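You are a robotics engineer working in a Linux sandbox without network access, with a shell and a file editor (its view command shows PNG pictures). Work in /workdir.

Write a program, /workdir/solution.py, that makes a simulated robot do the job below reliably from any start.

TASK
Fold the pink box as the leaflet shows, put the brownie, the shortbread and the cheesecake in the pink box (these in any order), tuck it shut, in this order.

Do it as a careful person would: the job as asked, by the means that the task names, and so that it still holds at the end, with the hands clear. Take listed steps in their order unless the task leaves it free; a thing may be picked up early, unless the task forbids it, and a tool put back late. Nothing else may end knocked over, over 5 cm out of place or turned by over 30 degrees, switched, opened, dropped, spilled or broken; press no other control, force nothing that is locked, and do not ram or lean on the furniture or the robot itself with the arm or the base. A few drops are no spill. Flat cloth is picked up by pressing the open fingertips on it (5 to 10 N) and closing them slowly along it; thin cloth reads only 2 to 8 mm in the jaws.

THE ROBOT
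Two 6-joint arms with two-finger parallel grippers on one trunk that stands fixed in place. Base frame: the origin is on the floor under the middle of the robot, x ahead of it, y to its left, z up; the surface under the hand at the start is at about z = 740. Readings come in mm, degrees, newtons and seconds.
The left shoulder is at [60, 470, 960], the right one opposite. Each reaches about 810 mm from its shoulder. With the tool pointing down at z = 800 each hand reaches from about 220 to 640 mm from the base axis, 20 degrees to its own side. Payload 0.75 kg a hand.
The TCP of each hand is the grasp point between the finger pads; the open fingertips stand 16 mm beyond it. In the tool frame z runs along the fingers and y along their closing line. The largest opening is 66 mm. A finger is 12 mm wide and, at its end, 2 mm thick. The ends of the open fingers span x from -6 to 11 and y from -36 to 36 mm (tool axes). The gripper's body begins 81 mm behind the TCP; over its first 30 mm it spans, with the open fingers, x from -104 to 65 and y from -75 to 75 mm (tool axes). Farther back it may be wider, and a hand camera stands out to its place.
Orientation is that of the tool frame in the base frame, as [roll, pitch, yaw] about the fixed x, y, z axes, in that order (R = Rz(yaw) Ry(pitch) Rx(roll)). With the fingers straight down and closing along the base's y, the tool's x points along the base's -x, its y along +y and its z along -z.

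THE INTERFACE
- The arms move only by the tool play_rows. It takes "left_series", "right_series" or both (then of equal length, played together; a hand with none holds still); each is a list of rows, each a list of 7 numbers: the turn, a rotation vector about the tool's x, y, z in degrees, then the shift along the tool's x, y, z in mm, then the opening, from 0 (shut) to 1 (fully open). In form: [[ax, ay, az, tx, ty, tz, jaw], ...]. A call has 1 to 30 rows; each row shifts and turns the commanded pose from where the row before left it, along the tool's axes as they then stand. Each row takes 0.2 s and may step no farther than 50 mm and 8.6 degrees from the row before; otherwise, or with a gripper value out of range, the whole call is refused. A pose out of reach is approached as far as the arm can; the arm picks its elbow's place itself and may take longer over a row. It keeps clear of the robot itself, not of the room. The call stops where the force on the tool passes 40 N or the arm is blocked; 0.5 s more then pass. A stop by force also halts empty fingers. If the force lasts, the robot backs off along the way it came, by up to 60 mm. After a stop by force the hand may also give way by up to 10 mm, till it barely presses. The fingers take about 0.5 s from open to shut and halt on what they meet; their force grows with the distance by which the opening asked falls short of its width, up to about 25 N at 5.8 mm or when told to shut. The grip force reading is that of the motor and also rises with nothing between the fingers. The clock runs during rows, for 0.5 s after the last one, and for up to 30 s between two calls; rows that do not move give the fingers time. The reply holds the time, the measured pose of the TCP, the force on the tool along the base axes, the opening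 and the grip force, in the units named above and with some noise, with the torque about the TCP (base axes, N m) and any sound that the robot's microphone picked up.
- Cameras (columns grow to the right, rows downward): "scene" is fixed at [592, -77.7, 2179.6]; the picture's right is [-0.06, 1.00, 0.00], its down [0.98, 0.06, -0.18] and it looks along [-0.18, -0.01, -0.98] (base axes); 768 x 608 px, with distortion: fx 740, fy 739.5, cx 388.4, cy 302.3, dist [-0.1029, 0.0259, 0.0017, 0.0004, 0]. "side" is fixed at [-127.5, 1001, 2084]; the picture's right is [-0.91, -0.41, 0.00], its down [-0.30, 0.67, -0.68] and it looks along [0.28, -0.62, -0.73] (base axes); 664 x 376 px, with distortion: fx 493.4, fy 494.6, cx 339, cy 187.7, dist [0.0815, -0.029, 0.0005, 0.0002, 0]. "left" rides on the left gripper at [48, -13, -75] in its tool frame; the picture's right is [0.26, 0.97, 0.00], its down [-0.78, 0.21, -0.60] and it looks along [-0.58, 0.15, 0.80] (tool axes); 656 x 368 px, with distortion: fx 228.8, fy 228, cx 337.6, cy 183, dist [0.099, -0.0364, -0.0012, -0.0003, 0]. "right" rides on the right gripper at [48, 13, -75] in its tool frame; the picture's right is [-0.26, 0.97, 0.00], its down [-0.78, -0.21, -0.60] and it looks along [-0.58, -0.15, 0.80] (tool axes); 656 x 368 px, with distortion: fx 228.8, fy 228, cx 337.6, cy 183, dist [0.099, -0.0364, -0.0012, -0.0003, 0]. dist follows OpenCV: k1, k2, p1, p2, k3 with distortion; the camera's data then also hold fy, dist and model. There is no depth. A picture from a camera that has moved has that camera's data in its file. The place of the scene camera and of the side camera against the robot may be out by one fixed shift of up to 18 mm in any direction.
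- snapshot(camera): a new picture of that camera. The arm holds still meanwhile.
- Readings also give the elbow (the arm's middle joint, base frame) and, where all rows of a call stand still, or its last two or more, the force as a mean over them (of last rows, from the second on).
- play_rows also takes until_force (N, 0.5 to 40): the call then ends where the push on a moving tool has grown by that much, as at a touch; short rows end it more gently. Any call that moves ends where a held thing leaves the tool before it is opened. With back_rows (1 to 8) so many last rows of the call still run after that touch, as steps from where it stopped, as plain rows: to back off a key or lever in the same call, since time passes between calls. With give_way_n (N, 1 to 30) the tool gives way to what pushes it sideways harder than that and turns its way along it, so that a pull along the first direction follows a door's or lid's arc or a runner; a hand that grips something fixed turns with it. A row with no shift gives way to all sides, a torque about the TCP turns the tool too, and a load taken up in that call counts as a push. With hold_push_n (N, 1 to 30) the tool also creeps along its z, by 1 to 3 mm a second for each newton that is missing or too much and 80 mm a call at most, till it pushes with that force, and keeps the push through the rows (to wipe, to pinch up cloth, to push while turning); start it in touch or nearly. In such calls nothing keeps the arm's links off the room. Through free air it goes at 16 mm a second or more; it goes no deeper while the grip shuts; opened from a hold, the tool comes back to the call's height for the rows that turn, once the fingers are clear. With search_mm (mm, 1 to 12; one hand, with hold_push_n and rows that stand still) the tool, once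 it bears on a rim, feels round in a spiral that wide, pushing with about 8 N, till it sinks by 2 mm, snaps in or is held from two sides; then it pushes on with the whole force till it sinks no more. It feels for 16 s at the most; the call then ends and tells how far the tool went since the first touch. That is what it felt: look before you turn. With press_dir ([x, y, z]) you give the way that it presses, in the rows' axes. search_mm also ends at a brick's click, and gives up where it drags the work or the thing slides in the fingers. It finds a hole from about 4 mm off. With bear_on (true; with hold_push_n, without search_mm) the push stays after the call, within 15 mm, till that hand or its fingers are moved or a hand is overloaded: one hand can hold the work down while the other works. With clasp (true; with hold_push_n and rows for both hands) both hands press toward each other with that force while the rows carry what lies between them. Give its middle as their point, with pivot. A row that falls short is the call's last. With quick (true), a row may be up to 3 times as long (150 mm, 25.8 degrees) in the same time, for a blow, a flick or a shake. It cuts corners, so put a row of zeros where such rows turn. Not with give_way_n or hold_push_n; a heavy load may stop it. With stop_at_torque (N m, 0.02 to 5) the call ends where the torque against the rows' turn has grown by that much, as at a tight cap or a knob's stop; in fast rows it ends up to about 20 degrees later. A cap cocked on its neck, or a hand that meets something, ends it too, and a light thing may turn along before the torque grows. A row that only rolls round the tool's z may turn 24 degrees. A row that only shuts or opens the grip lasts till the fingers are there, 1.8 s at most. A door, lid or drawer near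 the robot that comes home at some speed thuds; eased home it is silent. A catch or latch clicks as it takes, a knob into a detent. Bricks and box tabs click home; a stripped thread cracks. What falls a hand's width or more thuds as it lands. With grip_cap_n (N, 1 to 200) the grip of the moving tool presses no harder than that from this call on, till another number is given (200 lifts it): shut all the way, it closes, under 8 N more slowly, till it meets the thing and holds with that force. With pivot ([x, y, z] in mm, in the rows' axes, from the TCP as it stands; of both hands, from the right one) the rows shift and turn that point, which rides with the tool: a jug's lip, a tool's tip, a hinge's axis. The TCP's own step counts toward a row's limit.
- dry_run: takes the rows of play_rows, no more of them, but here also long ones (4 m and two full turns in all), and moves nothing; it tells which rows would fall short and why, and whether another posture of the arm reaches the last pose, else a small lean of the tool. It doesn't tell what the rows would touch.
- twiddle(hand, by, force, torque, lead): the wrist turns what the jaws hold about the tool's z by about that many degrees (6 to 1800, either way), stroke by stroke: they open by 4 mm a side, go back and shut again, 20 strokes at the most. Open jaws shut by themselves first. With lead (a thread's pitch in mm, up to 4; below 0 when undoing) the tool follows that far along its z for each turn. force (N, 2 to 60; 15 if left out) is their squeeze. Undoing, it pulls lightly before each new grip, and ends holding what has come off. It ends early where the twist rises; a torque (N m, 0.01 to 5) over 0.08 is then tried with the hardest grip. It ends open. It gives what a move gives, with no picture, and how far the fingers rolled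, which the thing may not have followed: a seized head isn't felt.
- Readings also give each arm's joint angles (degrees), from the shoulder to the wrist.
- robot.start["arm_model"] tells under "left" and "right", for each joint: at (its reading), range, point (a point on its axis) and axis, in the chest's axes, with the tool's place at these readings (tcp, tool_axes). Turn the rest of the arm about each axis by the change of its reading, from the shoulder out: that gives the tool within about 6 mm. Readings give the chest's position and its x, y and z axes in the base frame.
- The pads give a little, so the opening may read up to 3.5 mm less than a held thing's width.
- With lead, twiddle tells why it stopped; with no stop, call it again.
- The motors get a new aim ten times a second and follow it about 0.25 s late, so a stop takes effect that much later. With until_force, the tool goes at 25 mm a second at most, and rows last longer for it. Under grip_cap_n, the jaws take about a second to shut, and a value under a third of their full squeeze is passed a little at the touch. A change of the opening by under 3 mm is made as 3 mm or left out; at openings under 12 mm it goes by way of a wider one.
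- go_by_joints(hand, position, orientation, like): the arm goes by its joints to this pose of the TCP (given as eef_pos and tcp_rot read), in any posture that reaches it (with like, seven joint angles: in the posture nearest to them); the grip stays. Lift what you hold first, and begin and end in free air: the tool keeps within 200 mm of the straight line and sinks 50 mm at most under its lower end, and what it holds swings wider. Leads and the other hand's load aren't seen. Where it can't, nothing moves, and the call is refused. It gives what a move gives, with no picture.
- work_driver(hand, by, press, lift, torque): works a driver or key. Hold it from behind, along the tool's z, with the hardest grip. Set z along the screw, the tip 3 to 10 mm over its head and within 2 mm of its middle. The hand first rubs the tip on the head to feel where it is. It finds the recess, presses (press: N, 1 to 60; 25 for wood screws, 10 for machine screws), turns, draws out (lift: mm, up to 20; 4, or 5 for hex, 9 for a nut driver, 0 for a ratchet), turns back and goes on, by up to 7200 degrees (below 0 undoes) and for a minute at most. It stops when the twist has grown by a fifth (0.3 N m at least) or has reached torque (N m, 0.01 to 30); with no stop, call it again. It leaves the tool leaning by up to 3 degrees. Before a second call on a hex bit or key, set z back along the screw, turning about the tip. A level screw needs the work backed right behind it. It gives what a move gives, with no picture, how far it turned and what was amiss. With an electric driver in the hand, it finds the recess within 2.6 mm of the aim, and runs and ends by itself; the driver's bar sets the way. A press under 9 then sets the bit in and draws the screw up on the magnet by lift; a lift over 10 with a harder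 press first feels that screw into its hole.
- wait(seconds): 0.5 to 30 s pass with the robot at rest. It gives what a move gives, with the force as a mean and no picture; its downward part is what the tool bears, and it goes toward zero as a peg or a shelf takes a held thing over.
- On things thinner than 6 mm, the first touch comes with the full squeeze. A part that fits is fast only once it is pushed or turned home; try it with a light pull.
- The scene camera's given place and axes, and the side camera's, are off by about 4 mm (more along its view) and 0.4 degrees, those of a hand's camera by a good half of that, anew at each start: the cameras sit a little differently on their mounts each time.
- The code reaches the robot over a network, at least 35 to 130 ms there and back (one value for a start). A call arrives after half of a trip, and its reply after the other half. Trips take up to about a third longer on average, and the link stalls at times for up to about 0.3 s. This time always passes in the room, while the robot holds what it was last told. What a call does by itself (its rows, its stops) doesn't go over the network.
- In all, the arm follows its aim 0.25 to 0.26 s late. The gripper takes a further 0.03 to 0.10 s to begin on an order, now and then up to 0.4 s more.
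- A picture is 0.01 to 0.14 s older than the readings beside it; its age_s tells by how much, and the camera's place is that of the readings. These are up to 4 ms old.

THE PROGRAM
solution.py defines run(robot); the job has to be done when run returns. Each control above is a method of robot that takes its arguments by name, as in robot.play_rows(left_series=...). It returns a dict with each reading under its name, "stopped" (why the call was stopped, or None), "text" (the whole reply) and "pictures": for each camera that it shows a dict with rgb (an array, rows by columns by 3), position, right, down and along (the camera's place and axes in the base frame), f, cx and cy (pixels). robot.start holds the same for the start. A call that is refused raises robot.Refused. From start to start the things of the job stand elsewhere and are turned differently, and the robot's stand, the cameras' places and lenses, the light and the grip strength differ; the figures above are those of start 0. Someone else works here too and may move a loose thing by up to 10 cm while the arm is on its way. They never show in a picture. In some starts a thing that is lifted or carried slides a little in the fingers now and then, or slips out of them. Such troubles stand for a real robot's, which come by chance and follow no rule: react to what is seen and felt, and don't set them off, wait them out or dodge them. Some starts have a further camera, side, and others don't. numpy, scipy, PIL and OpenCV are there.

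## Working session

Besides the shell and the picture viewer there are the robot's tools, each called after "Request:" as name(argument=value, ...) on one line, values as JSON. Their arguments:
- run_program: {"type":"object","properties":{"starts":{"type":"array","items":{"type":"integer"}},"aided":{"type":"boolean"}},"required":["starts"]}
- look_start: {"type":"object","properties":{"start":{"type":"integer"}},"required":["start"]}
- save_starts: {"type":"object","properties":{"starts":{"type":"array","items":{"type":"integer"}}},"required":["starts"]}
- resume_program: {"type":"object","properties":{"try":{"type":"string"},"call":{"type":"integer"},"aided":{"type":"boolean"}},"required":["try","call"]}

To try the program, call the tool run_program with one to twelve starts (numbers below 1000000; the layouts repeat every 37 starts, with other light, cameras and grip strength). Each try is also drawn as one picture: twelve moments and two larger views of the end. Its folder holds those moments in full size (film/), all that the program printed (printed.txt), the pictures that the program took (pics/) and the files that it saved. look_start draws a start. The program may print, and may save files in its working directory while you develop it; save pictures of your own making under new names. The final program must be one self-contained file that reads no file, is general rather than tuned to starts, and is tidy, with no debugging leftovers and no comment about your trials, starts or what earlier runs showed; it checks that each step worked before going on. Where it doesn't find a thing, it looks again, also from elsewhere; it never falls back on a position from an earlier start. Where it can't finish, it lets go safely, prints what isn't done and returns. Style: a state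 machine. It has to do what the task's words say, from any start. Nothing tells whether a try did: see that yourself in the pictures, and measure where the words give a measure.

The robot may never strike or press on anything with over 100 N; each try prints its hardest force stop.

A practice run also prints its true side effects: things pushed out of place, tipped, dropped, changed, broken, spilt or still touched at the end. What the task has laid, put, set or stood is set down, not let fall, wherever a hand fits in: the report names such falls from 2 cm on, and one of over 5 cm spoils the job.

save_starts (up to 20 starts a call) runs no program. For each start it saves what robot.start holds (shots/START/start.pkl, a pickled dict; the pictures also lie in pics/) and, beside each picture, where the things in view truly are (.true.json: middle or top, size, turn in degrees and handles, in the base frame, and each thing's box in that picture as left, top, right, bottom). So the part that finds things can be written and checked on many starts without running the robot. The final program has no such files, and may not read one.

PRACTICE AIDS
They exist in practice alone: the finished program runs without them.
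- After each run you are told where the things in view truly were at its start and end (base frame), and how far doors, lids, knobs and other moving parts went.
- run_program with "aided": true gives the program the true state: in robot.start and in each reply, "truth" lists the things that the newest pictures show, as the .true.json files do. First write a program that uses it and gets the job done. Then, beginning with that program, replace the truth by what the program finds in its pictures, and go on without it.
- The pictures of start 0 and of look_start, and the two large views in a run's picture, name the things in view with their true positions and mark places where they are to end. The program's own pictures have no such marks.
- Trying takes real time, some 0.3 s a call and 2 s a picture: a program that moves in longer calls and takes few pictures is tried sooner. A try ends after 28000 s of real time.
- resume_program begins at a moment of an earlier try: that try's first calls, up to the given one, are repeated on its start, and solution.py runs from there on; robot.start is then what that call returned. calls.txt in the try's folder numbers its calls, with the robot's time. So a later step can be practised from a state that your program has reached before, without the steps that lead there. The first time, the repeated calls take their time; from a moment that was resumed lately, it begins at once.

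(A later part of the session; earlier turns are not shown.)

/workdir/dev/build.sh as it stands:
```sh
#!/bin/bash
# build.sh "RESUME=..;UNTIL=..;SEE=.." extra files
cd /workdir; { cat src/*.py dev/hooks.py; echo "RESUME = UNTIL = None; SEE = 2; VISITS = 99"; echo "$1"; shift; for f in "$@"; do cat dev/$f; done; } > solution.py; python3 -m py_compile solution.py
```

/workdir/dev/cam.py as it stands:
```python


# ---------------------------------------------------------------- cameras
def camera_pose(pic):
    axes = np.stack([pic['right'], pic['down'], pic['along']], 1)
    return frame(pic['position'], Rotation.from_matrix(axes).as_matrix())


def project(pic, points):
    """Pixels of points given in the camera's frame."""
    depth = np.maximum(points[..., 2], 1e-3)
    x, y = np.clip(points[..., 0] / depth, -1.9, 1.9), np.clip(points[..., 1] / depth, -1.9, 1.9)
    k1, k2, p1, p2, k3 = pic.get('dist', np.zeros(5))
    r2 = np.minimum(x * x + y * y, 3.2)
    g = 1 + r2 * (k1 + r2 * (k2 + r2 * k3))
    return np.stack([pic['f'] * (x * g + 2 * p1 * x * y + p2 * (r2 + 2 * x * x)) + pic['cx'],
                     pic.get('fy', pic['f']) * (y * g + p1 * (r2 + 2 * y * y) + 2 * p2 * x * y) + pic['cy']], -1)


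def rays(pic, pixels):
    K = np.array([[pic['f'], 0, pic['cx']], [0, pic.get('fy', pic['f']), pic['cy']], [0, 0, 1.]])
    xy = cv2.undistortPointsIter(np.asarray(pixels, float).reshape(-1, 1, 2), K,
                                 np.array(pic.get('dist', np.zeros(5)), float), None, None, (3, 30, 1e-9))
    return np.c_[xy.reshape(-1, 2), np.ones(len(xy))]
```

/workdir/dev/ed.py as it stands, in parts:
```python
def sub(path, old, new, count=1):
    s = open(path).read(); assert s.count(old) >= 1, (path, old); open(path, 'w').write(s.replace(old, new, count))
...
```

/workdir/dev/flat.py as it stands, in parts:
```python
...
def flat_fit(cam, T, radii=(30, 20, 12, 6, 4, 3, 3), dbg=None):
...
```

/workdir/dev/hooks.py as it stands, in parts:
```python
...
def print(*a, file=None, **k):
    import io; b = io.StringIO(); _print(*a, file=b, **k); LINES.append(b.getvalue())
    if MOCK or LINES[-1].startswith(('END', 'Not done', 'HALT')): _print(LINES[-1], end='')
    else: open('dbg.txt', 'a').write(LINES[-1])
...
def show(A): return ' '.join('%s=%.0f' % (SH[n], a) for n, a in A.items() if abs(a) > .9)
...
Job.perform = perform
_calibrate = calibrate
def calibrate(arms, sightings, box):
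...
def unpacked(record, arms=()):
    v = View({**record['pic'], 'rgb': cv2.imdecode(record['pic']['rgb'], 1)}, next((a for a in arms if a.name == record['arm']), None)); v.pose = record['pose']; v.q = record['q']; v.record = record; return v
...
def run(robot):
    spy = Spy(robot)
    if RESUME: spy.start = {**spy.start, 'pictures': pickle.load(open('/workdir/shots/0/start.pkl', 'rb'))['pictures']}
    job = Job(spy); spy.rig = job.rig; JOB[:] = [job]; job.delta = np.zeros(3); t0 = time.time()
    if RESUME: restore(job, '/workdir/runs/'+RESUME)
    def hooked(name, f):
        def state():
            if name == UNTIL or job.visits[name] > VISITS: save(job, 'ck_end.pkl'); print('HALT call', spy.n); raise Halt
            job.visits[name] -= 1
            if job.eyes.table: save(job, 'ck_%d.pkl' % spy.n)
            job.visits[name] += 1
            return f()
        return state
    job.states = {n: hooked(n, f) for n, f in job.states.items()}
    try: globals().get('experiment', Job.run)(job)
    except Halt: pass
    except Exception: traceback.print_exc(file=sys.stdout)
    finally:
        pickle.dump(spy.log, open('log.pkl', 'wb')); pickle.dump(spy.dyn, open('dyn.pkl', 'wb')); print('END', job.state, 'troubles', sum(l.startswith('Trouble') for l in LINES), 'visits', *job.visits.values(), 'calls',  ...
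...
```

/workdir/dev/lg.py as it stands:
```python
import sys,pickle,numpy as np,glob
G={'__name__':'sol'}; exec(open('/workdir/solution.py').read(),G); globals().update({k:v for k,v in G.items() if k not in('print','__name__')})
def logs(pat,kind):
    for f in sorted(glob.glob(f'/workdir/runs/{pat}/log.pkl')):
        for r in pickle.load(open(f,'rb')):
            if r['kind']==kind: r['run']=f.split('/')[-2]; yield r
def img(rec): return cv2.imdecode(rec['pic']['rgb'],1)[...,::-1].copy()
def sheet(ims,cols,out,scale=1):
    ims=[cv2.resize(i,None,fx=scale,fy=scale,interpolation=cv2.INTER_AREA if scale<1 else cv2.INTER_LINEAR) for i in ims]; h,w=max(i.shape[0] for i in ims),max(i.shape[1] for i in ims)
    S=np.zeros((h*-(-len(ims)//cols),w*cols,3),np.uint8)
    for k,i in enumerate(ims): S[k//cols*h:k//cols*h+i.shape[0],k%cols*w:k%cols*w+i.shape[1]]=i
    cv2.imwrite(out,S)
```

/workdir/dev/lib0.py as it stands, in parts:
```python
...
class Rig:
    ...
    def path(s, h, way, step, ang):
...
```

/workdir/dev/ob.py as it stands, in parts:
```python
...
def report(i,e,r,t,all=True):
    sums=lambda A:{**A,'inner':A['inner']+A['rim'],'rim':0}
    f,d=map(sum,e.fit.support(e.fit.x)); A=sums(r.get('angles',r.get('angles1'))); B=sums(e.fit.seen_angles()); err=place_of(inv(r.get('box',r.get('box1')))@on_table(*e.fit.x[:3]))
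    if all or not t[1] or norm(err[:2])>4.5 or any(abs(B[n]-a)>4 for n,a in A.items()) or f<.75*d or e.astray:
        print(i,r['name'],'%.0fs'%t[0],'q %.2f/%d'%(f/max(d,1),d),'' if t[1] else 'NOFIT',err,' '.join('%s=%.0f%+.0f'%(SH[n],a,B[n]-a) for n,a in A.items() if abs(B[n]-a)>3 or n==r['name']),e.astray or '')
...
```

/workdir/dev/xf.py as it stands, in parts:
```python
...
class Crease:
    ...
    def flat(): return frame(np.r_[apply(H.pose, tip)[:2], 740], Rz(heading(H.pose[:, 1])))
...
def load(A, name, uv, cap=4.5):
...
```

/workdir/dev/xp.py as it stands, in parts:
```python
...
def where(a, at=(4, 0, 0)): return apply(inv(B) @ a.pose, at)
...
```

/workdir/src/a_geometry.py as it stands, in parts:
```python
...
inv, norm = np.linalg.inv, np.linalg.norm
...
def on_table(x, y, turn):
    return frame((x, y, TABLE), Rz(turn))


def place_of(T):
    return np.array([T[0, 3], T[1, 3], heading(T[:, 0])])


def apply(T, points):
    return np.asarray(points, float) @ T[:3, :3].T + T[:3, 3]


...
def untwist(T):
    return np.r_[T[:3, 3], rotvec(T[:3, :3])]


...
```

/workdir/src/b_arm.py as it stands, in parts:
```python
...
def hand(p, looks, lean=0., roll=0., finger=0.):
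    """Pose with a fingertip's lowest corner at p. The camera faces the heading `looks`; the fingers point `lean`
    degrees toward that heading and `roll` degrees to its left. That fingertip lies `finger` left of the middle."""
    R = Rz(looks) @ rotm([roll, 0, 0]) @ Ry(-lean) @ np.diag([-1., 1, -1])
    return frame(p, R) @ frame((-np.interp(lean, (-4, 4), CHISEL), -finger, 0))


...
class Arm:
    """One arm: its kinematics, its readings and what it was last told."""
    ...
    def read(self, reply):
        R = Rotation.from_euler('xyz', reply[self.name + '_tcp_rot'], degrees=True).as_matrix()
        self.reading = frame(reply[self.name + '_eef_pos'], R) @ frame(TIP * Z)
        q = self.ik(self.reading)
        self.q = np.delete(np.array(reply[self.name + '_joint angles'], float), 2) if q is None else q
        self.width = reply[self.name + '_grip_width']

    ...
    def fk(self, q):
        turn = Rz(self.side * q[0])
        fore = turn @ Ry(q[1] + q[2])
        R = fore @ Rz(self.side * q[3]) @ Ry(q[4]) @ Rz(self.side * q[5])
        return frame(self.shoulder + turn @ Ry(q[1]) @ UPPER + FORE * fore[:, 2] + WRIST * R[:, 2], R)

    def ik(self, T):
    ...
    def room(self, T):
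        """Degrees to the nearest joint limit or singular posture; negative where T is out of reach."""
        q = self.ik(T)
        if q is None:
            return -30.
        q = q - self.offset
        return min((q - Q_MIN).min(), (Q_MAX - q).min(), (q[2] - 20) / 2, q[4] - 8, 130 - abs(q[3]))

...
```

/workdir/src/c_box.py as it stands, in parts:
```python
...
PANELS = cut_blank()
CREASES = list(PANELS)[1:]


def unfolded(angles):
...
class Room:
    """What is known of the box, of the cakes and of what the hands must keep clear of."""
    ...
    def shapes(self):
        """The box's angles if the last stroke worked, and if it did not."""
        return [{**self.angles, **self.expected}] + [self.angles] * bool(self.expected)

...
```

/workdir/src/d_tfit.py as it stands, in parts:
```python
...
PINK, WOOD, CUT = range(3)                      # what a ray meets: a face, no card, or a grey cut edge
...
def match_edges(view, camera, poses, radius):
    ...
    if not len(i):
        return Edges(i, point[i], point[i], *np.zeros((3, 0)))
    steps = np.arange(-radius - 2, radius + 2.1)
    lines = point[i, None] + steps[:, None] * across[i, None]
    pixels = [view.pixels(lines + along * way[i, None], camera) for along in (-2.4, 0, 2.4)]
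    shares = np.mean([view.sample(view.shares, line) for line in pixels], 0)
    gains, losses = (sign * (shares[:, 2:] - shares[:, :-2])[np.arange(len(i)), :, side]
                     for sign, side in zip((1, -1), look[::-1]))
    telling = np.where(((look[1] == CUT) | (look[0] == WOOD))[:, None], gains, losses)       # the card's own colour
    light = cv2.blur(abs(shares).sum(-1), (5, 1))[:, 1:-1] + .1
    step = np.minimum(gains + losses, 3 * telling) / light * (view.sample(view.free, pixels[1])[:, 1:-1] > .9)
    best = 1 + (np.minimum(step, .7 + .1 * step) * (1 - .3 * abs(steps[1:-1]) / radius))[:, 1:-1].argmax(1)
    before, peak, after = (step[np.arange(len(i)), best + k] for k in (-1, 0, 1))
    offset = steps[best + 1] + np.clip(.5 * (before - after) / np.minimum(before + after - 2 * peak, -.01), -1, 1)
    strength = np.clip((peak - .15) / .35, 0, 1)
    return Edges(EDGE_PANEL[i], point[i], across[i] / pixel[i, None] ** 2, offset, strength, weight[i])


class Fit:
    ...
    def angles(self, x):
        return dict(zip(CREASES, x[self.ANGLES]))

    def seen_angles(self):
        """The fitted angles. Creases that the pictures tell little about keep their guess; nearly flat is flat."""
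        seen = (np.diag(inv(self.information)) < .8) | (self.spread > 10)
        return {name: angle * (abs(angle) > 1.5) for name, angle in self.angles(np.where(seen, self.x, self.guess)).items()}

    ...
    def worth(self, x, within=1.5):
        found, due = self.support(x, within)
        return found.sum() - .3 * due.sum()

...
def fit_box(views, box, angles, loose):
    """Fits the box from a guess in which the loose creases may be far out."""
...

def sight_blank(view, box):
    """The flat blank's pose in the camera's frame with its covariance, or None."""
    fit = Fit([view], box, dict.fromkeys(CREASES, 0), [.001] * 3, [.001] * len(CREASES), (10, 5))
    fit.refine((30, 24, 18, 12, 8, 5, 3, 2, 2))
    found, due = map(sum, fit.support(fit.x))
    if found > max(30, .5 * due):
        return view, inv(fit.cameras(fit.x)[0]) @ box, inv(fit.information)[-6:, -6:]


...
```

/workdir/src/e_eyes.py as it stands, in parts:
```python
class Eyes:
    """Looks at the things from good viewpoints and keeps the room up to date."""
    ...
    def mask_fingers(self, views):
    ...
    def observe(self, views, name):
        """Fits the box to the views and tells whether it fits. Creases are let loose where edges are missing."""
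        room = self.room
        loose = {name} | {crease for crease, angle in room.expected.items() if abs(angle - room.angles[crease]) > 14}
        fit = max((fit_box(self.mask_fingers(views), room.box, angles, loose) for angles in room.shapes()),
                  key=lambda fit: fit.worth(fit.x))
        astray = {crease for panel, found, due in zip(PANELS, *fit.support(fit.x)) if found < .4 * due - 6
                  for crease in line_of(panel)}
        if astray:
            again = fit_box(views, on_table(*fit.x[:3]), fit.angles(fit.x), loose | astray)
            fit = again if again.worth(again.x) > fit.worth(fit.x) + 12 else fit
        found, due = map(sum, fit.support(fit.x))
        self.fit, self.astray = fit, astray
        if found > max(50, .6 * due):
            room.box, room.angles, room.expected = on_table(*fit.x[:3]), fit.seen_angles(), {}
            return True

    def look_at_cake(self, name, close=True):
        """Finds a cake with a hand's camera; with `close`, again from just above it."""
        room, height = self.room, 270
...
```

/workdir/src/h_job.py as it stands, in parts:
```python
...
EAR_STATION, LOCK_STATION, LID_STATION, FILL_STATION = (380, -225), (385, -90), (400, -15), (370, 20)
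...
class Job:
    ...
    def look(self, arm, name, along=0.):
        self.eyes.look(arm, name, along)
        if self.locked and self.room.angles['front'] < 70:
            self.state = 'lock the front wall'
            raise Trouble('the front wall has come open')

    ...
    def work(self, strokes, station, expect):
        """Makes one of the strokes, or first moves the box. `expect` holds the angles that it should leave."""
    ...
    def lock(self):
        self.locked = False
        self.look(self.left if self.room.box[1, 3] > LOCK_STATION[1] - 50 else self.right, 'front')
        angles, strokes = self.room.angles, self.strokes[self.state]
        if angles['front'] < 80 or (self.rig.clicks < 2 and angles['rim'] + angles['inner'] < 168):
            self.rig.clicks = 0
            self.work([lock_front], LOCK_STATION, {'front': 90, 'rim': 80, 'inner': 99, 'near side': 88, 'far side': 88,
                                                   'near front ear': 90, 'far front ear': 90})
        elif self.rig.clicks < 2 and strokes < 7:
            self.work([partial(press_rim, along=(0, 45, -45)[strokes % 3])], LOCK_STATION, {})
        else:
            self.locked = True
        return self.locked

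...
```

```bash
cd /workdir; cat dev/ed.py; python3 - <<'E'
import sys; sys.path.insert(0,'dev'); from ed import *
sub(T,"""    telling = np.where(((look[1] == CUT) | (look[0] == WOOD))[:, None], gains, losses)       # the card's own colour
""","")
sub(T,"np.minimum(gains + losses, 3 * telling) / light","(gains + losses) / light")
E
dev/build.sh "SEE=1"; time python3 dev/ob.py 082_start10 2>&1 | cut -c1-200 | head -60
```

```text
def sub(path, old, new, count=1):
    s = open(path).read(); assert s.count(old) >= 1, (path, old); open(path, 'w').write(s.replace(old, new, count))
def cut(path, a, b, new):
    s = open(path).read(); i = s.index(a); j = s.index(b, i) if b else len(s); open(path, 'w').write(s[:i] + new + s[j:])
A, B, C, D, T, E, F, G, H, K = ['/workdir/src/%s.py' % n for n in 'a_geometry b_arm c_box d_sight d_tfit e_eyes f_motion g_strokes h_job'.split()] + ['/workdir/dev/hooks.py']
17 near side 0s q 0.87/271  [1.5 0.6 0.2] NS=1+51 
42 front 1s q 0.91/253  [0.5 0.6 0.3] FW=90-1 IW=179-77 ffe=90-4 nfe=90-5 
43 far wing 0s q 0.91/327  [1.8 0.3 0.3] IW=179-77 fw=0-0 ffe=90-4 nfe=90-5 
44 far wing 0s q 0.90/338  [1.5 1.1 0.3] IW=179-77 fw=0-0 ffe=90-4 nfe=90-5 
45 far wing 1s q 0.85/346  [1.4 0.9 0.3] IW=179-77 fw=15+2 ffe=90-4 nfe=90-5 
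46 far wing 1s q 0.87/342  [1.1 0.4 0.3] IW=179-77 fw=16+2 ffe=90-4 nfe=90-5 
47 far wing 1s q 0.86/336  [1.  0.7 0.4] IW=179-77 fw=16+2 ffe=90-4 nfe=90-5 
48 far wing 1s q 0.87/328  [0.8 0.8 0.4] IW=179-77 fw=17+3 ffe=90-4 nfe=90-5 
49 far wing 0s q 0.86/349  [1.9 0.9 0.4] IW=179-77 fw=17+3 ffe=90-4 nfe=90-5 
50 far wing 1s q 0.84/332  [1.1 0.7 0.4] IW=179-77 fw=18+2 ffe=90-4 nfe=90-5 
51 far wing 1s q 0.88/335  [1.2 0.3 0.3] IW=179-77 fw=18+3 ffe=90-4 nfe=90-5 
52 far wing 0s q 0.87/354  [1.6 0.5 0.3] IW=179-77 fw=18+2 ffe=90-4 nfe=90-5 
53 far wing 1s q 0.87/322  [1.1 1.1 0.4] IW=179-77 fw=19+2 ffe=90-4 nfe=90-5 
54 far wing 1s q 0.91/393  [0.8 0.7 0.3] IW=179-77 fw=70+1 ffe=90-4 nfe=90-5 
55 far wing 1s q 0.88/353  [0.7 0.5 0.2] IW=179-77 fw=90+1 ffe=90-4 nfe=90-5 
56 flap 0s q 0.83/367  [0.2 0.2 0.2] IW=179-77 FL=0-0 ffe=90-4 nfe=90-5 
57 flap 1s q 0.81/348  [0.3 1.  0.3] IW=179-77 FL=3+1 ffe=90-4 nfe=90-5 
58 flap 1s q 0.81/355  [-0.3  1.   0.4] IW=179-77 FL=12+3 ffe=90-4 nfe=90-5 
59 flap 1s q 0.82/369  [-0.2  1.4  0.3] IW=179-77 FL=14+3 ffe=90-4 nfe=90-5 
60 flap 0s q 0.82/388  [0.6 0.3 0.2] IW=179-77 FL=14+2 ffe=90-4 nfe=90-5 
61 flap 1s q 0.82/348  [0.4 0.9 0.4] IW=179-77 FL=15+2 ffe=90-4 nfe=90-5 
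62 flap 1s q 0.81/366  [0.5 1.4 0.3] IW=179-77 FL=14+2 ffe=90-4 nfe=90-5 
63 flap 0s q 0.83/410  [0.8 1.2 0.4] IW=179-77 FL=14+2 ffe=90-4 nfe=90-5 
64 flap 1s q 0.85/411  [1.1 0.2 0.3] IW=179-77 FL=42+1 ffe=90-4 nfe=90-5 
65 flap 1s q 0.85/417  [-0.3  0.5  0.2] IW=179-77 FL=63+2 ffe=90-4 nfe=90-5 
66 near wing 0s q 0.95/330  [1.2 2.5 0.4] FW=90+4 IW=179-77 ffe=90-4 nw=1-1 nfe=90-5 
67 near wing 0s q 0.96/307  [1.7 3.6 0.5] FW=90+4 IW=179-77 ffe=90-4 nw=1-1 nfe=90-5 
68 near wing 1s q 0.97/316  [1.7 3.3 0.4] FW=90+4 IW=179-77 ffe=90-4 nw=24+0 nfe=90-5 
69 near wing 1s q 0.96/423  [1.7 2.8 0.4] FW=90+4 IW=179-77 ffe=90-4 nw=69+1 nfe=90-5 
70 near wing 1s q 0.96/383  [1.8 2.4 0.2] FW=90+4 IW=179-77 ffe=90-4 nw=86+1 nfe=90-5 
71 near wing 1s q 0.95/413  [1.4 2.5 0.4] FW=90+4 IW=179-77 ffe=90-4 nw=95+1 nfe=90-5 
72 near back ear 0s q 0.86/433  [1.5 2.1 0.2] FW=90+5 IW=179-77 ffe=90-4 nfe=90-5 nbe=78+0 
73 near back ear 0s q 0.86/427  [0.8 2.  0.3] FW=90+5 IW=179-77 ffe=90-4 nfe=90-5 nbe=78+0 
74 near back ear 1s q 0.86/427  [1.1 2.5 0.3] FW=90+5 IW=179-77 ffe=90-4 nfe=90-5 nbe=92+0 
75 far back ear 0s q 0.91/399  [1.3 2.4 0.3] FW=90+6 IW=179-77 ffe=90-4 fbe=81+0 nfe=90-5 
76 far back ear 1s q 0.90/401  [1.4 2.4 0.3] FW=90+6 IW=179-76 ffe=90-4 fbe=91+0 nfe=90-5 
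77 lid 0s q 0.86/366  [0.8 1.6 0.3] FW=90+6 IW=179-76 LID=-0+0 ffe=90-4 nfe=90-5 
78 lid 0s q 0.87/374  [0.7 1.5 0.3] FW=90+6 IW=179-76 LID=-1+1 ffe=90-4 nfe=90-5 
79 lid 0s q 0.85/370  [1.2 2.  0.1] FW=83+13 IW=118-15 LID=-2+2 ffe=89-3 nfe=89-4 
80 base 1s q 0.80/346  [24.7  1.3  0.2] FW=58+35 IW=113-11 FL=61-5 fw=89+8 fbe=91-34 nw=95+6 nbe=91-32 {'far back ear', 'base', 'far side', 'near side', 'near back ear'}
81 front 0s q 0.74/364  [12.1  1.2  0.2] FW=58+15 IW=113-11 FL=61-5 fw=89+4 fbe=91-34 nw=95+3 nbe=91-32 
82 front 0s q 0.78/322  [15.7  0.7  0.3] FW=56+22 IW=113-11 FL=61-5 fw=89+4 fbe=91-34 nw=95+4 nbe=91-32 
83 front 1s q 0.89/318  [0.1 0.7 0.3] FW=90-1 IW=179-77 FL=61-5 ffe=90-5 fbe=91-33 nfe=90-5 nbe=91-31 
84 far wing 1s q 0.87/415  [ 2.5 -0.   0.2] FW=90+4 IW=179-83 fw=89+1 ffe=90-5 nfe=90-5 nbe=91-31 {'far side', 'far back ear', 'base'}
85 flap 1s q 0.79/474  [ 1.3 -0.6  0.2] FW=90+4 IW=179-83 FL=61-1 ffe=90-5 nfe=90-5 nbe=91-31 {'rim', 'front', 'base', 'inner'}
86 near wing 0s q 0.84/390  [1.6 2.1 0.4] FW=90+4 IW=179-83 ffe=90-5 nw=95+1 nfe=90-5 nbe=91-31 
87 near back ear 0s q 0.85/438  [1.7 1.3 0.3] FW=90+3 IW=179-83 ffe=90-5 nfe=90-5 nbe=91-0 
88 far back ear 0s q 0.90/419  [1.4 1.  0.4] FW=90+6 IW=179-83 ffe=90-5 fbe=91-0 nfe=90-5 
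89 lid 0s q 0.89/421  [1.8 0.6 0.3] FW=90+6 IW=179-83 LID=-2+2 ffe=90-5 nfe=90-5 
90 base 0s q 0.97/224  [0.2 0.7 0.3] FW=90+6 IW=179-83 ffe=90-4 nfe=90-3 
91 base 0s q 0.98/227  [0.6 0.7 0.1] IW=179-83 ffe=90-3 nfe=90-3 
92 base 0s q 0.82/399  [0.2 0.7 0.4] IW=179-83 ffe=90-4 nfe=90-3 
93 base 0s q 0.83/414  [0.3 0.7 0.4] IW=179-83 ffe=90-4 nfe=90-3 
94 base 0s q 0.82/414  [0.2 0.8 0.4] IW=179-83 ffe=90-4 nfe=90-3 
95 base 0s q 0.82/416  [0.4 0.6 0.4] IW=179-83 ffe=90-4 nfe=90-3 
96 base 0s q 0.83/416  [0.4 0.8 0.4] IW=179-83 ffe=90-4 nfe=90-3 
97 base 0s q 0.83/405  [0.2 0.8 0.4] IW=179-83 ffe=90-4 nfe=90-3 
98 flap 0s q 0.96/482  [0.4 0.6 0.2] IW=179-83 FL=61+0 ffe=90-4 nfe=90-3 
99 flap 1s q 0.88/368  [1.1 0.1 0.3] IW=179-83 FL=61-1 ffe=90-4 nfe=90-3 
100 flap 1s q 0.91/434  [ 1.4 -0.3  0.4] IW=179-83 FL=64-0 ffe=90-4 nfe=90-3 
real	0m52.940s
user	0m52.044s
sys	0m1.031s
```

```bash
cd /workdir; python3 dev/ob.py 082_start10 17,42 2>&1 | cut -c1-200; python3 - <<'E'
import sys; sys.path.insert(0,'/workdir/dev'); from lg import *
R=list(logs('082_start10','look'))
for i in (16,17,18,41,42): print(i,R[i]['name'],R[i].get('touched'),R[i].get('expected'),show(R[i]['angles']))
E
```

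```text
17 near side 0s q 0.88/271  [1.4 0.7 0.2] NS=1+50 
42 front 1s q 0.92/250  [0.4 0.5 0.3] FW=90-1 IW=179-81 ffe=90-4 nfe=90-5 
16 near side {} None FS=82 ffe=-1 fbe=-1 nfe=1
17 near side {} None FS=81 ffe=-1 fbe=-1
18 near side {'near side': 22} None FS=80 ffe=-1 NS=19
41 front {} None FW=55 RIM=17 IW=77 FS=81 ffe=84 fbe=81 NS=79 nfe=83 nbe=79
42 front {'front': 90, 'rim': 80, 'inner': 99, 'near side': 88, 'far side': 88, 'near front ear': 90, 'far front ear': 90} None FW=90 RIM=80 IW=99 FS=89 ffe=90 fbe=81 NS=89 nfe=90 nbe=79
```

View /tmp/s.png

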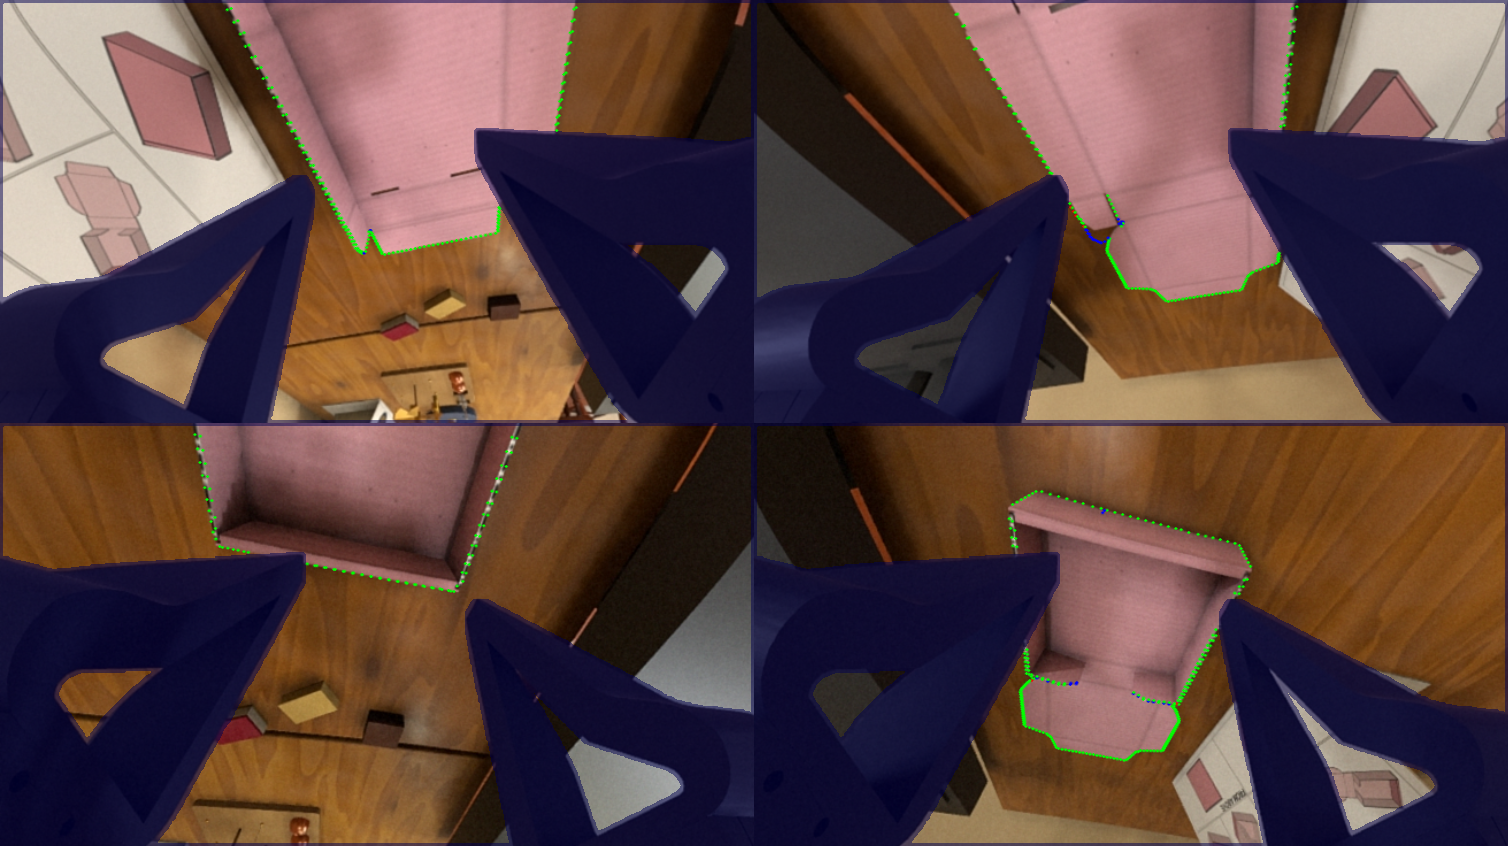

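```bash
cd /workdir; python3 - <<'E'
import sys; sys.path.insert(0,'dev'); from ed import *
sub(E,"""        loose = {name} | {crease for crease, angle in room.expected.items() if abs(angle - room.angles[crease]) > 14}
""","""        loose = {crease for crease, angle in room.expected.items()
                 if crease == name or abs(angle - room.angles[crease]) > 14}
""")
sub(E,"""fit.seen_angles(), {}
            return True
""","""fit.seen_angles(), {}
            if room.angles['front'] > 75:                    # it stays upright only when rolled over the ears
                room.angles.update(ROLLED)
            return True
""")
sub(C,"""CREASES = list(PANELS)[1:]
""","""CREASES = list(PANELS)[1:]
ROLLED = {'front': 90, 'rim': 80, 'inner': 99, 'near front ear': 90, 'far front ear': 90}       # the finished front
""")
cut(H,"        angles, strokes = self.room.angles, self.strokes[self.state]\n","        elif self.rig.clicks < 2 and strokes < 7","""        strokes = self.strokes[self.state]
        if self.room.angles['front'] < 75:
            self.rig.clicks = 0
            self.work([lock_front], LOCK_STATION, {**ROLLED, 'near side': 88, 'far side': 88})
""")
sub(H,"self.room.angles['front'] < 70:","self.room.angles['front'] < 75:")
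sub('dev/ob.py',"B=sums(e.fit.seen_angles())","B=sums(e.room.angles)")
E
dev/build.sh "SEE=1"; time python3 dev/ob.py 082_start10 2>&1 | cut -c1-200 | head -60
```

```text
79 lid 1s q 0.90/335  [1.3 1.9 0.1] FW=83+7 IW=118+62 LID=-2+0 {'base', 'rim', 'front'}
80 base 1s q 0.84/351  [6.5 0.9 0.1] FW=58+32 IW=113+66 FL=61-4 ffe=85+5 fbe=91-3 nfe=85+5 {'far front ear', 'near front ear', 'near side', 'far side', 'base', 'far back ear'}
81 front 1s q 0.65/387  [16.5  1.2  0.1] FW=58+32 IW=113+66 FL=61-4 fw=89+4 ffe=85+5 fbe=91-3 nw=95+4 nfe=85+5 {'far front ear', 'near side', 'near front ear', 'far side', 'base'}
82 front 1s q 0.63/396  [18.   0.5  0.2] FW=56+34 IW=113+66 FL=61-4 fw=89+4 ffe=84+6 fbe=91-3 nw=95+4 nfe=84+6 {'far front ear', 'near side', 'near front ear', 'far side', 'base'}
104 flap 1s q 0.89/326  [0.7 1.3 0.2] LID=49-5 FL=58+6 
real	0m50.030s
user	0m48.142s
sys	0m1.004s
```

```bash
cd /workdir; python3 - <<'E'
import sys; sys.path.insert(0,'dev'); from ed import *
cut(E,"        fit = max((fit_box(self.mask_fingers","        astray = {crease","""        self.mask_fingers(views)
        fit = best_fit(views, room.box, room.shapes(), loose)
""")
sub(E,"""            again = fit_box(views, on_table(*fit.x[:3]), fit.angles(fit.x), loose | astray)
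""","""            shapes = [fit.angles(fit.x)] + [{**room.angles, **UNROLLED}] * (room.shapes()[0]['front'] > 75)
            again = best_fit(views, on_table(*fit.x[:3]), shapes, loose | astray)
""")
sub(T,"""def sight_blank(""","""def best_fit(views, box, shapes, loose):
    return max((fit_box(views, box, angles, loose) for angles in shapes), key=lambda fit: fit.worth(fit.x))


def sight_blank(""")
sub(C,"""# the finished front
""","""# the finished front
UNROLLED = {'front': 56, 'rim': 12, 'inner': 98, 'near front ear': 85, 'far front ear': 85}     # and sprung open again
""")
E
dev/build.sh "SEE=1"; time python3 dev/ob.py 082_start10 76:90 2>&1 | cut -c1-200 | head -60
```

```text
79 lid 1s q 0.85/403  [1.3 2.  0.1] FW=83-39 IW=118-8 LID=-2+0 ffe=89-4 nfe=89-4 {'front', 'base', 'rim'}
80 base 0s q 0.85/362  [-1.5  0.8  0.2] FW=58-14 IW=113-3 
real	0m5.372s
user	0m5.110s
sys	0m0.280s
```

```bash
cd /workdir; cat dev/tmpflat.py; sed -n 1,70p dev/flat.py | grep -n "def " ; for f in runs/*/log.pkl; do echo $f; done | wc -l; python3 - <<'E'
import sys; sys.path.insert(0,'/workdir/dev'); from lg import *
for r in logs('0[678]*','cal'): print(r['run'],len(r['views']),place_of(r['box0']),place_of(r['box']), list(r['views'][0].keys()))
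E
```

```text
exec(open('/workdir/dev/cam.py').read()); _src = open('/workdir/dev/flat.py').read(); exec(_src[:_src.index('def calibrate')])
def sight_blank(view, box):
    pic = JOB[0].rig.robot.pic
    if type(JOB[0].rig.robot._r).__name__ == 'M': return (view, inv(view.pose)@box, np.eye(6)*.01)
    T, n, m, H = flat_fit(pic, inv(view.pose)@box)
    return (view, T, inv(H+1e-6*np.eye(6))) if n > 100 and m < .3 else None
7:def samples(polys, ds=3):
16:def flat_fit(cam, T, radii=(30, 20, 12, 6, 4, 3, 3), dbg=None):
53:def calibrate(rig, views, B0):
58:    def box(x): return frame(B0[:3, 3]+x[24:27], Rz(x[27])@B0[:3, :3])
59:    def errs(x):
85Traceback (most recent call last):
  File "<stdin>", line 2, in <module>
  File "/workdir/dev/lg.py", line 6, in logs
    if r['kind']==kind: r['run']=f.split('/')[-2]; yield r
       ~^^^^^^^^
KeyError: 'kind'
```

```bash
cd /workdir; sed -i "s/if r\['kind'\]==kind/if r.get('kind')==kind/" dev/lg.py; cat > dev/cl.py <<'E'
import sys,time; sys.path.insert(0,'/workdir/dev'); from ob import *
exec(open('/workdir/dev/cam.py').read()); _src = open('/workdir/dev/flat.py').read(); exec(_src[:_src.index('def calibrate')])
for r in logs(sys.argv[1],'cal'):
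    e=Eyes(None,Room()); V=e.mask_fingers([vw(x) for x in r['views']]); out=[]; t=time.process_time()
    for v in V:
        s=G['sight_blank'](v,r['box0'])
        pic={**v.record['pic'],'rgb':cv2.imdecode(v.record['pic']['rgb'],1)}
        T,n,m,H=flat_fit(pic,inv(v.pose)@r['box0'])
        d=None if s is None else untwist(s[1]@inv(T))
        out.append('--' if s is None else '%.1f/%.1f'%(norm(d[:3]),norm(d[3:])))
    print(r['run'],*out,'%.0fs'%(time.process_time()-t))
E
python3 dev/cl.py '08*' | cut -c1-220;  python3 dev/cl.py '07[0-5]*' | cut -c1-220
```

```text
081_start1 1.1/0.1 1.2/0.1 1.7/0.3 0.8/0.1 1.3/0.3 1.9/0.5 3.2/0.8 1.4/0.4 0.4/0.1 2.8/0.4 2.6/0.4 2.1/0.4 1s
081_start2 0.6/0.1 0.9/0.1 0.5/0.2 3.6/0.7 2.0/0.4 2.5/0.6 1.2/0.3 2.4/0.5 3.1/0.7 7.0/1.6 7.0/1.8 3.8/0.7 2.8/0.4 2.3/0.3 8.3/1.4 1s
081_start23 0.9/0.1 0.5/0.0 0.8/0.2 0.9/0.1 2.2/0.5 9.1/1.7 1.2/0.1 3.8/0.6 3.4/0.3 6.0/0.9 4.0/0.7 4.9/0.7 1.6/0.2 1s
081_start5 0.8/0.1 0.8/0.1 5.6/0.9 0.3/0.1 1.0/0.2 3.4/0.7 1.6/0.3 5.0/0.9 4.5/1.0 3.4/0.9 1.4/0.2 1.4/0.4 1s
082_start1 1.1/0.2 1.4/0.2 2.3/0.4 2.3/0.5 0.7/0.1 8.2/1.7 1.2/0.3 1.0/0.1 2.1/0.6 2.3/0.6 2.3/0.6 0.4/0.1 1.9/0.2 0.6/0.1 2.0/0.4 1.5/0.3 1s
082_start10 1.0/0.1 1.5/0.2 1.4/0.3 1.3/0.4 7.0/1.6 2.1/0.4 2.1/0.2 0.8/0.1 1.6/0.3 5.4/0.8 5.5/1.0 9.2/0.8 2.1/0.3 2.2/0.2 1.1/0.1 0.9/0.2 1s
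082_start16 2.7/0.4 0.9/0.1 1.0/0.2 3.6/0.8 1.5/0.2 1.8/0.2 0.8/0.1 0.8/0.2 2.2/0.1 7.9/1.4 1.5/0.2 9.6/1.9 13.9/2.7 5.1/1.0 2.0/0.4 3.6/0.6 1s
082_start17 10.4/1.4 1.6/0.2 1.0/0.2 2.6/0.6 1.8/0.2 0.4/0.2 1.5/0.2 0.7/0.2 3.5/0.6 3.6/0.6 2.8/0.2 7.1/1.4 3.4/0.6 1.6/0.2 0.8/0.2 1s
082_start24 0.8/0.1 1.3/0.2 1.5/0.2 3.1/0.4 2.1/0.3 1.0/0.1 0.8/0.2 0.4/0.1 1.4/0.3 2.0/0.3 1.5/0.1 1.1/0.1 3.5/0.5 3.5/0.8 1s
082_start3 0.7/0.1 2.6/0.4 0.5/0.2 3.8/0.7 1.4/0.3 3.5/0.6 0.8/0.2 1.7/0.3 13.3/3.1 7.3/1.2 6.1/1.3 4.0/0.8 0.5/0.1 1.1/0.1 2.1/0.3 1.2/0.2 1s
```

```bash
cd /workdir; cat > dev/cl.py <<'E'
import sys,time; sys.path.insert(0,'/workdir/dev'); from ob import *
exec(open('/workdir/dev/cam.py').read()); _src = open('/workdir/dev/flat.py').read(); exec(_src[:_src.index('def calibrate')])
st=pickle.load(open('/workdir/shots/0/start.pkl','rb'))
def arms_for(r):
    arms=[Arm(n,st) for n in ('left','right')]
    for a in arms:
        x=next(x for x in r['views'] if x['arm']==a.name); a.given_mount=a.mount=inv(a.fk(x['q']))@x['pose']
    return arms
def old(v,box):
    pic={**v.record['pic'],'rgb':cv2.imdecode(v.record['pic']['rgb'],1)}
    T,n,m,H=flat_fit(pic,inv(v.pose)@box); return v,T,inv(H+1e-6*np.eye(6))
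for r in logs(sys.argv[1],'cal'):
    res=[]
    for f in (old,G['sight_blank']):
        arms=arms_for(r); e=Eyes(None,Room()); V=e.mask_fingers([unpacked(x,arms) for x in r['views']])
        S=list(filter(None,(f(v,r['box0']) for v in V))); B=G['_calibrate'](arms,S,r['box0'])
        chi=[]
        for v,seen,cov in S:
            m=untwist(inv(v.arm.fk(v.q+v.arm.offset)@v.arm.mount)@B@inv(seen)); chi.append(np.sqrt(m@inv(.5*cov+np.diag([.4]*3+[.08]*3)**2)@m/6))
        res.append((arms,B,np.array(chi)))
    out=[]
    for k in (0,1):
        d=[]
        for lk,ln,ro in ((-90,0,0),(90,0,30),(0,10,-30),(180,20,0)):
            P=hand((380,-100,760),lk,ln,ro); q=res[0][0][k].ik(P)
            if q is None: continue
            q=q-res[0][0][k].offset
            d.append(apply(inv(res[1][1]),res[1][0][k].fk(q+res[1][0][k].offset)[:3,3])-apply(inv(res[0][1]),P[:3,3]))
        d=np.array(d); out.append(d[norm(d,axis=1).argmax()])
    print(r['run'],len(res[1][2]),'chi old %.2f new %.2f'%(np.median(res[0][2]),np.median(res[1][2])),'max %.1f %.1f'%(res[0][2].max(),res[1][2].max()),*out, place_of(inv(res[0][1])@res[1][1]))
E
python3 dev/cl.py '0[78]*' | cut -c1-220
```

```text
077_start1 12 chi old 0.99 new 0.86 max 1.9 1.9 [-0.5 -0.4  0.2] [-0.  -0.6  0.6] [0.2 1.1 0.1]
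077_start2 15 chi old 0.64 new 0.81 max 1.1 1.4 [-0.9  0.1 -0.2] [-0.3  0.2 -0.7] [0.6 0.3 0.1]
077_start23 13 chi old 1.54 new 0.71 max 3.1 0.9 [-1.1 -0.  -1.2] [-0.4  0.2 -1.3] [1.7 1.8 0.2]
077_start5 13 chi old 0.74 new 0.74 max 1.2 1.1 [-0.9  0.5 -0.1] [-0.   0.1 -0.2] [0.6 0.7 0.2]
078_start1 12 chi old 0.92 new 0.82 max 1.7 2.0 [-0.3 -0.6  0.1] [-0.1 -0.3  0.4] [0.4 0.8 0.1]
078_start2 15 chi old 0.80 new 0.91 max 1.2 1.5 [-0.9  0.  -0.3] [-0.3  0.3 -1. ] [0.8 0.1 0.1]
078_start5 12 chi old 0.58 new 0.73 max 1.1 0.9 [-0.7  0.8 -1.1] [-0.1  0.3 -0.4] [0.6 0.3 0.2]
081_start1 12 chi old 0.81 new 0.81 max 1.6 2.2 [-0.4 -0.5  0.1] [ 0.  -0.5  0.6] [0.3 1.1 0. ]
081_start2 15 chi old 0.65 new 0.85 max 1.2 3.0 [-0.7  0.2 -0. ] [-0.2  0.2 -0.7] [ 0.2 -0.   0. ]
081_start23 13 chi old 1.25 new 0.75 max 3.0 0.9 [-1.1 -0.3 -0.1] [-0.6  0.2 -1.3] [1.7 1.5 0.2]
081_start5 12 chi old 0.54 new 0.68 max 0.9 1.2 [-1.   0.3 -0.9] [-0.3  0.3 -0.6] [1.2 0.6 0.3]
082_start1 16 chi old 0.92 new 0.72 max 1.2 1.4 [-0.2 -0.4  0.7] [-0.1 -0.2  0.6] [0.4 0.7 0. ]
082_start10 16 chi old 0.65 new 0.98 max 2.6 1.8 [-0.5 -0.  -0.9] [-0.4 -0.2 -0.7] [ 0.   0.6 -0.1]
082_start16 16 chi old 1.14 new 0.72 max 1.6 2.1 [-1.4 -1.4 -1.2] [-1.3  0.2 -2. ] [2.2 1.9 0.2]
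082_start17 15 chi old 1.15 new 1.21 max 2.0 1.8 [ 0.4 -0.7 -0. ] [-0.9  0.4  0.3] [1.2 0.9 0.2]
082_start24 14 chi old 1.29 new 1.09 max 2.6 2.2 [ 0.2 -0.5  0.1] [-0.7  0.1 -0.5] [ 0.7 -0.1 -0. ]
082_start3 16 chi old 0.96 new 0.65 max 1.8 1.7 [-1.  -0.7  0. ] [-0.7  0.4 -0.1] [ 1.4 -0.5  0.1]
```

```bash
cd /workdir; dev/build.sh "SEE=0"; time python3 dev/mock2.py 16 2>&1 | grep -v "^    \|^Done" | cut -c1-150 | tail -70; dev/build.sh "SEE=2;VISITS=12"
```

```text
#### start 16
  cal [8, 8] [0. 0. 0. 0. 0. 0.] [0. 0. 0. 0. 0. 0.]
  > 44 88s move_cake left brownie 66.0 [340. 310.  30.] margin 42
  > 66 125s move_cake left cheesecake 66.0 [540. 210.  58.] margin 6
  > 89 170s drag (-50, -15) -90 0 [ 325. -200.   56.] margin 59
  > 104 191s prise far side -55 1 0 margin 46
  > 122 242s scoop 32 140 far side -55 1 0 margin 19
  > 146 300s carry right far side -40 1.0 0 [ 460. -200.   90.] margin 18
  > 160 328s prise near side -55 -1 0 margin 59
  > 178 377s scoop 43 140 near side -55 -1 0 margin 27
  > 202 437s carry right near side -40 -1.0 0 [ 380. -225.   90.] margin 16
  > 215 460s turn_ear far back ear 1 0 143 margin 88
  > 233 501s turn_ear near back ear 1 0 143 margin 19
  > 253 556s turn_ear near front ear -1 0 143 margin 18
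  > 274 614s turn_ear far front ear -1 0 143 margin 20
  > 294 666s carry right far side -40 1.0 0 [ 362. -290.   90.] margin 85
  > 310 698s prise inner 0 -1 0 margin 62
  > 329 755s scoop 43 140 inner 0 -1 0 margin 36
  > 355 823s carry right far side -65 1.0 12 [433. -90.  90.] margin 32
  > 370 856s lock_front margin 17
  > 463 1100s carry right near side -40 -1.0 0 [345. -20.  90.] margin 24
  > 478 1132s prise far wing -245 1 0 margin 32
  > 497 1188s scoop 32 138 far wing -245 1 0 margin 17
  > 517 1238s flatten far wing -245 1 0 margin 32
  > 535 1290s prise flap 0 1 0 margin 57
  > 553 1339s scoop 32 110 flap 0 1 0 margin 70
  > 576 1393s carry right near side -40 -1.0 0 [460. -30.  90.] margin 24
  > 590 1418s prise near wing -240 -1 0 margin 58
  > 608 1468s scoop 32 138 near wing -240 -1 0 margin 20
  > 627 1516s flatten near wing -240 -1 0 margin 65
  > 645 1565s carry right near side -40 -1.0 0 [400. -15.  90.] margin 50
  > 662 1602s steadied turn_ear -42 margin 7
  > 693 1682s steadied turn_ear 42 margin 29
  > 722 1756s steadied lift_lid 0 margin 44
  > 746 1816s steadied raise_back 0 margin 61
  > 778 1909s carry left near side 30 1.0 0 [370.  20.  90.] margin 28
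  > 799 1951s move_cake left cheesecake 58.0 [ 412.   55. -180.] margin 14
  > 834 2035s move_cake left shortbread 56.0 [ 334.   55. -180.] margin 15
  > 867 2106s move_cake left brownie 66.0 [365.  -8.  90.] margin 34
  > 895 2159s bend_lid margin 50
  > 922 2238s tuck margin 43
  > 972 2328s press_lid margin 36
END None troubles 0 visits 1 1 3 4 4 3 2 2 2 4 3 5 3 5 3 2 3 3 2 2 4 calls 985 sim 2363 real 55 cpu 55
real	0m55.913s
user	0m54.928s
sys	0m0.132s
```

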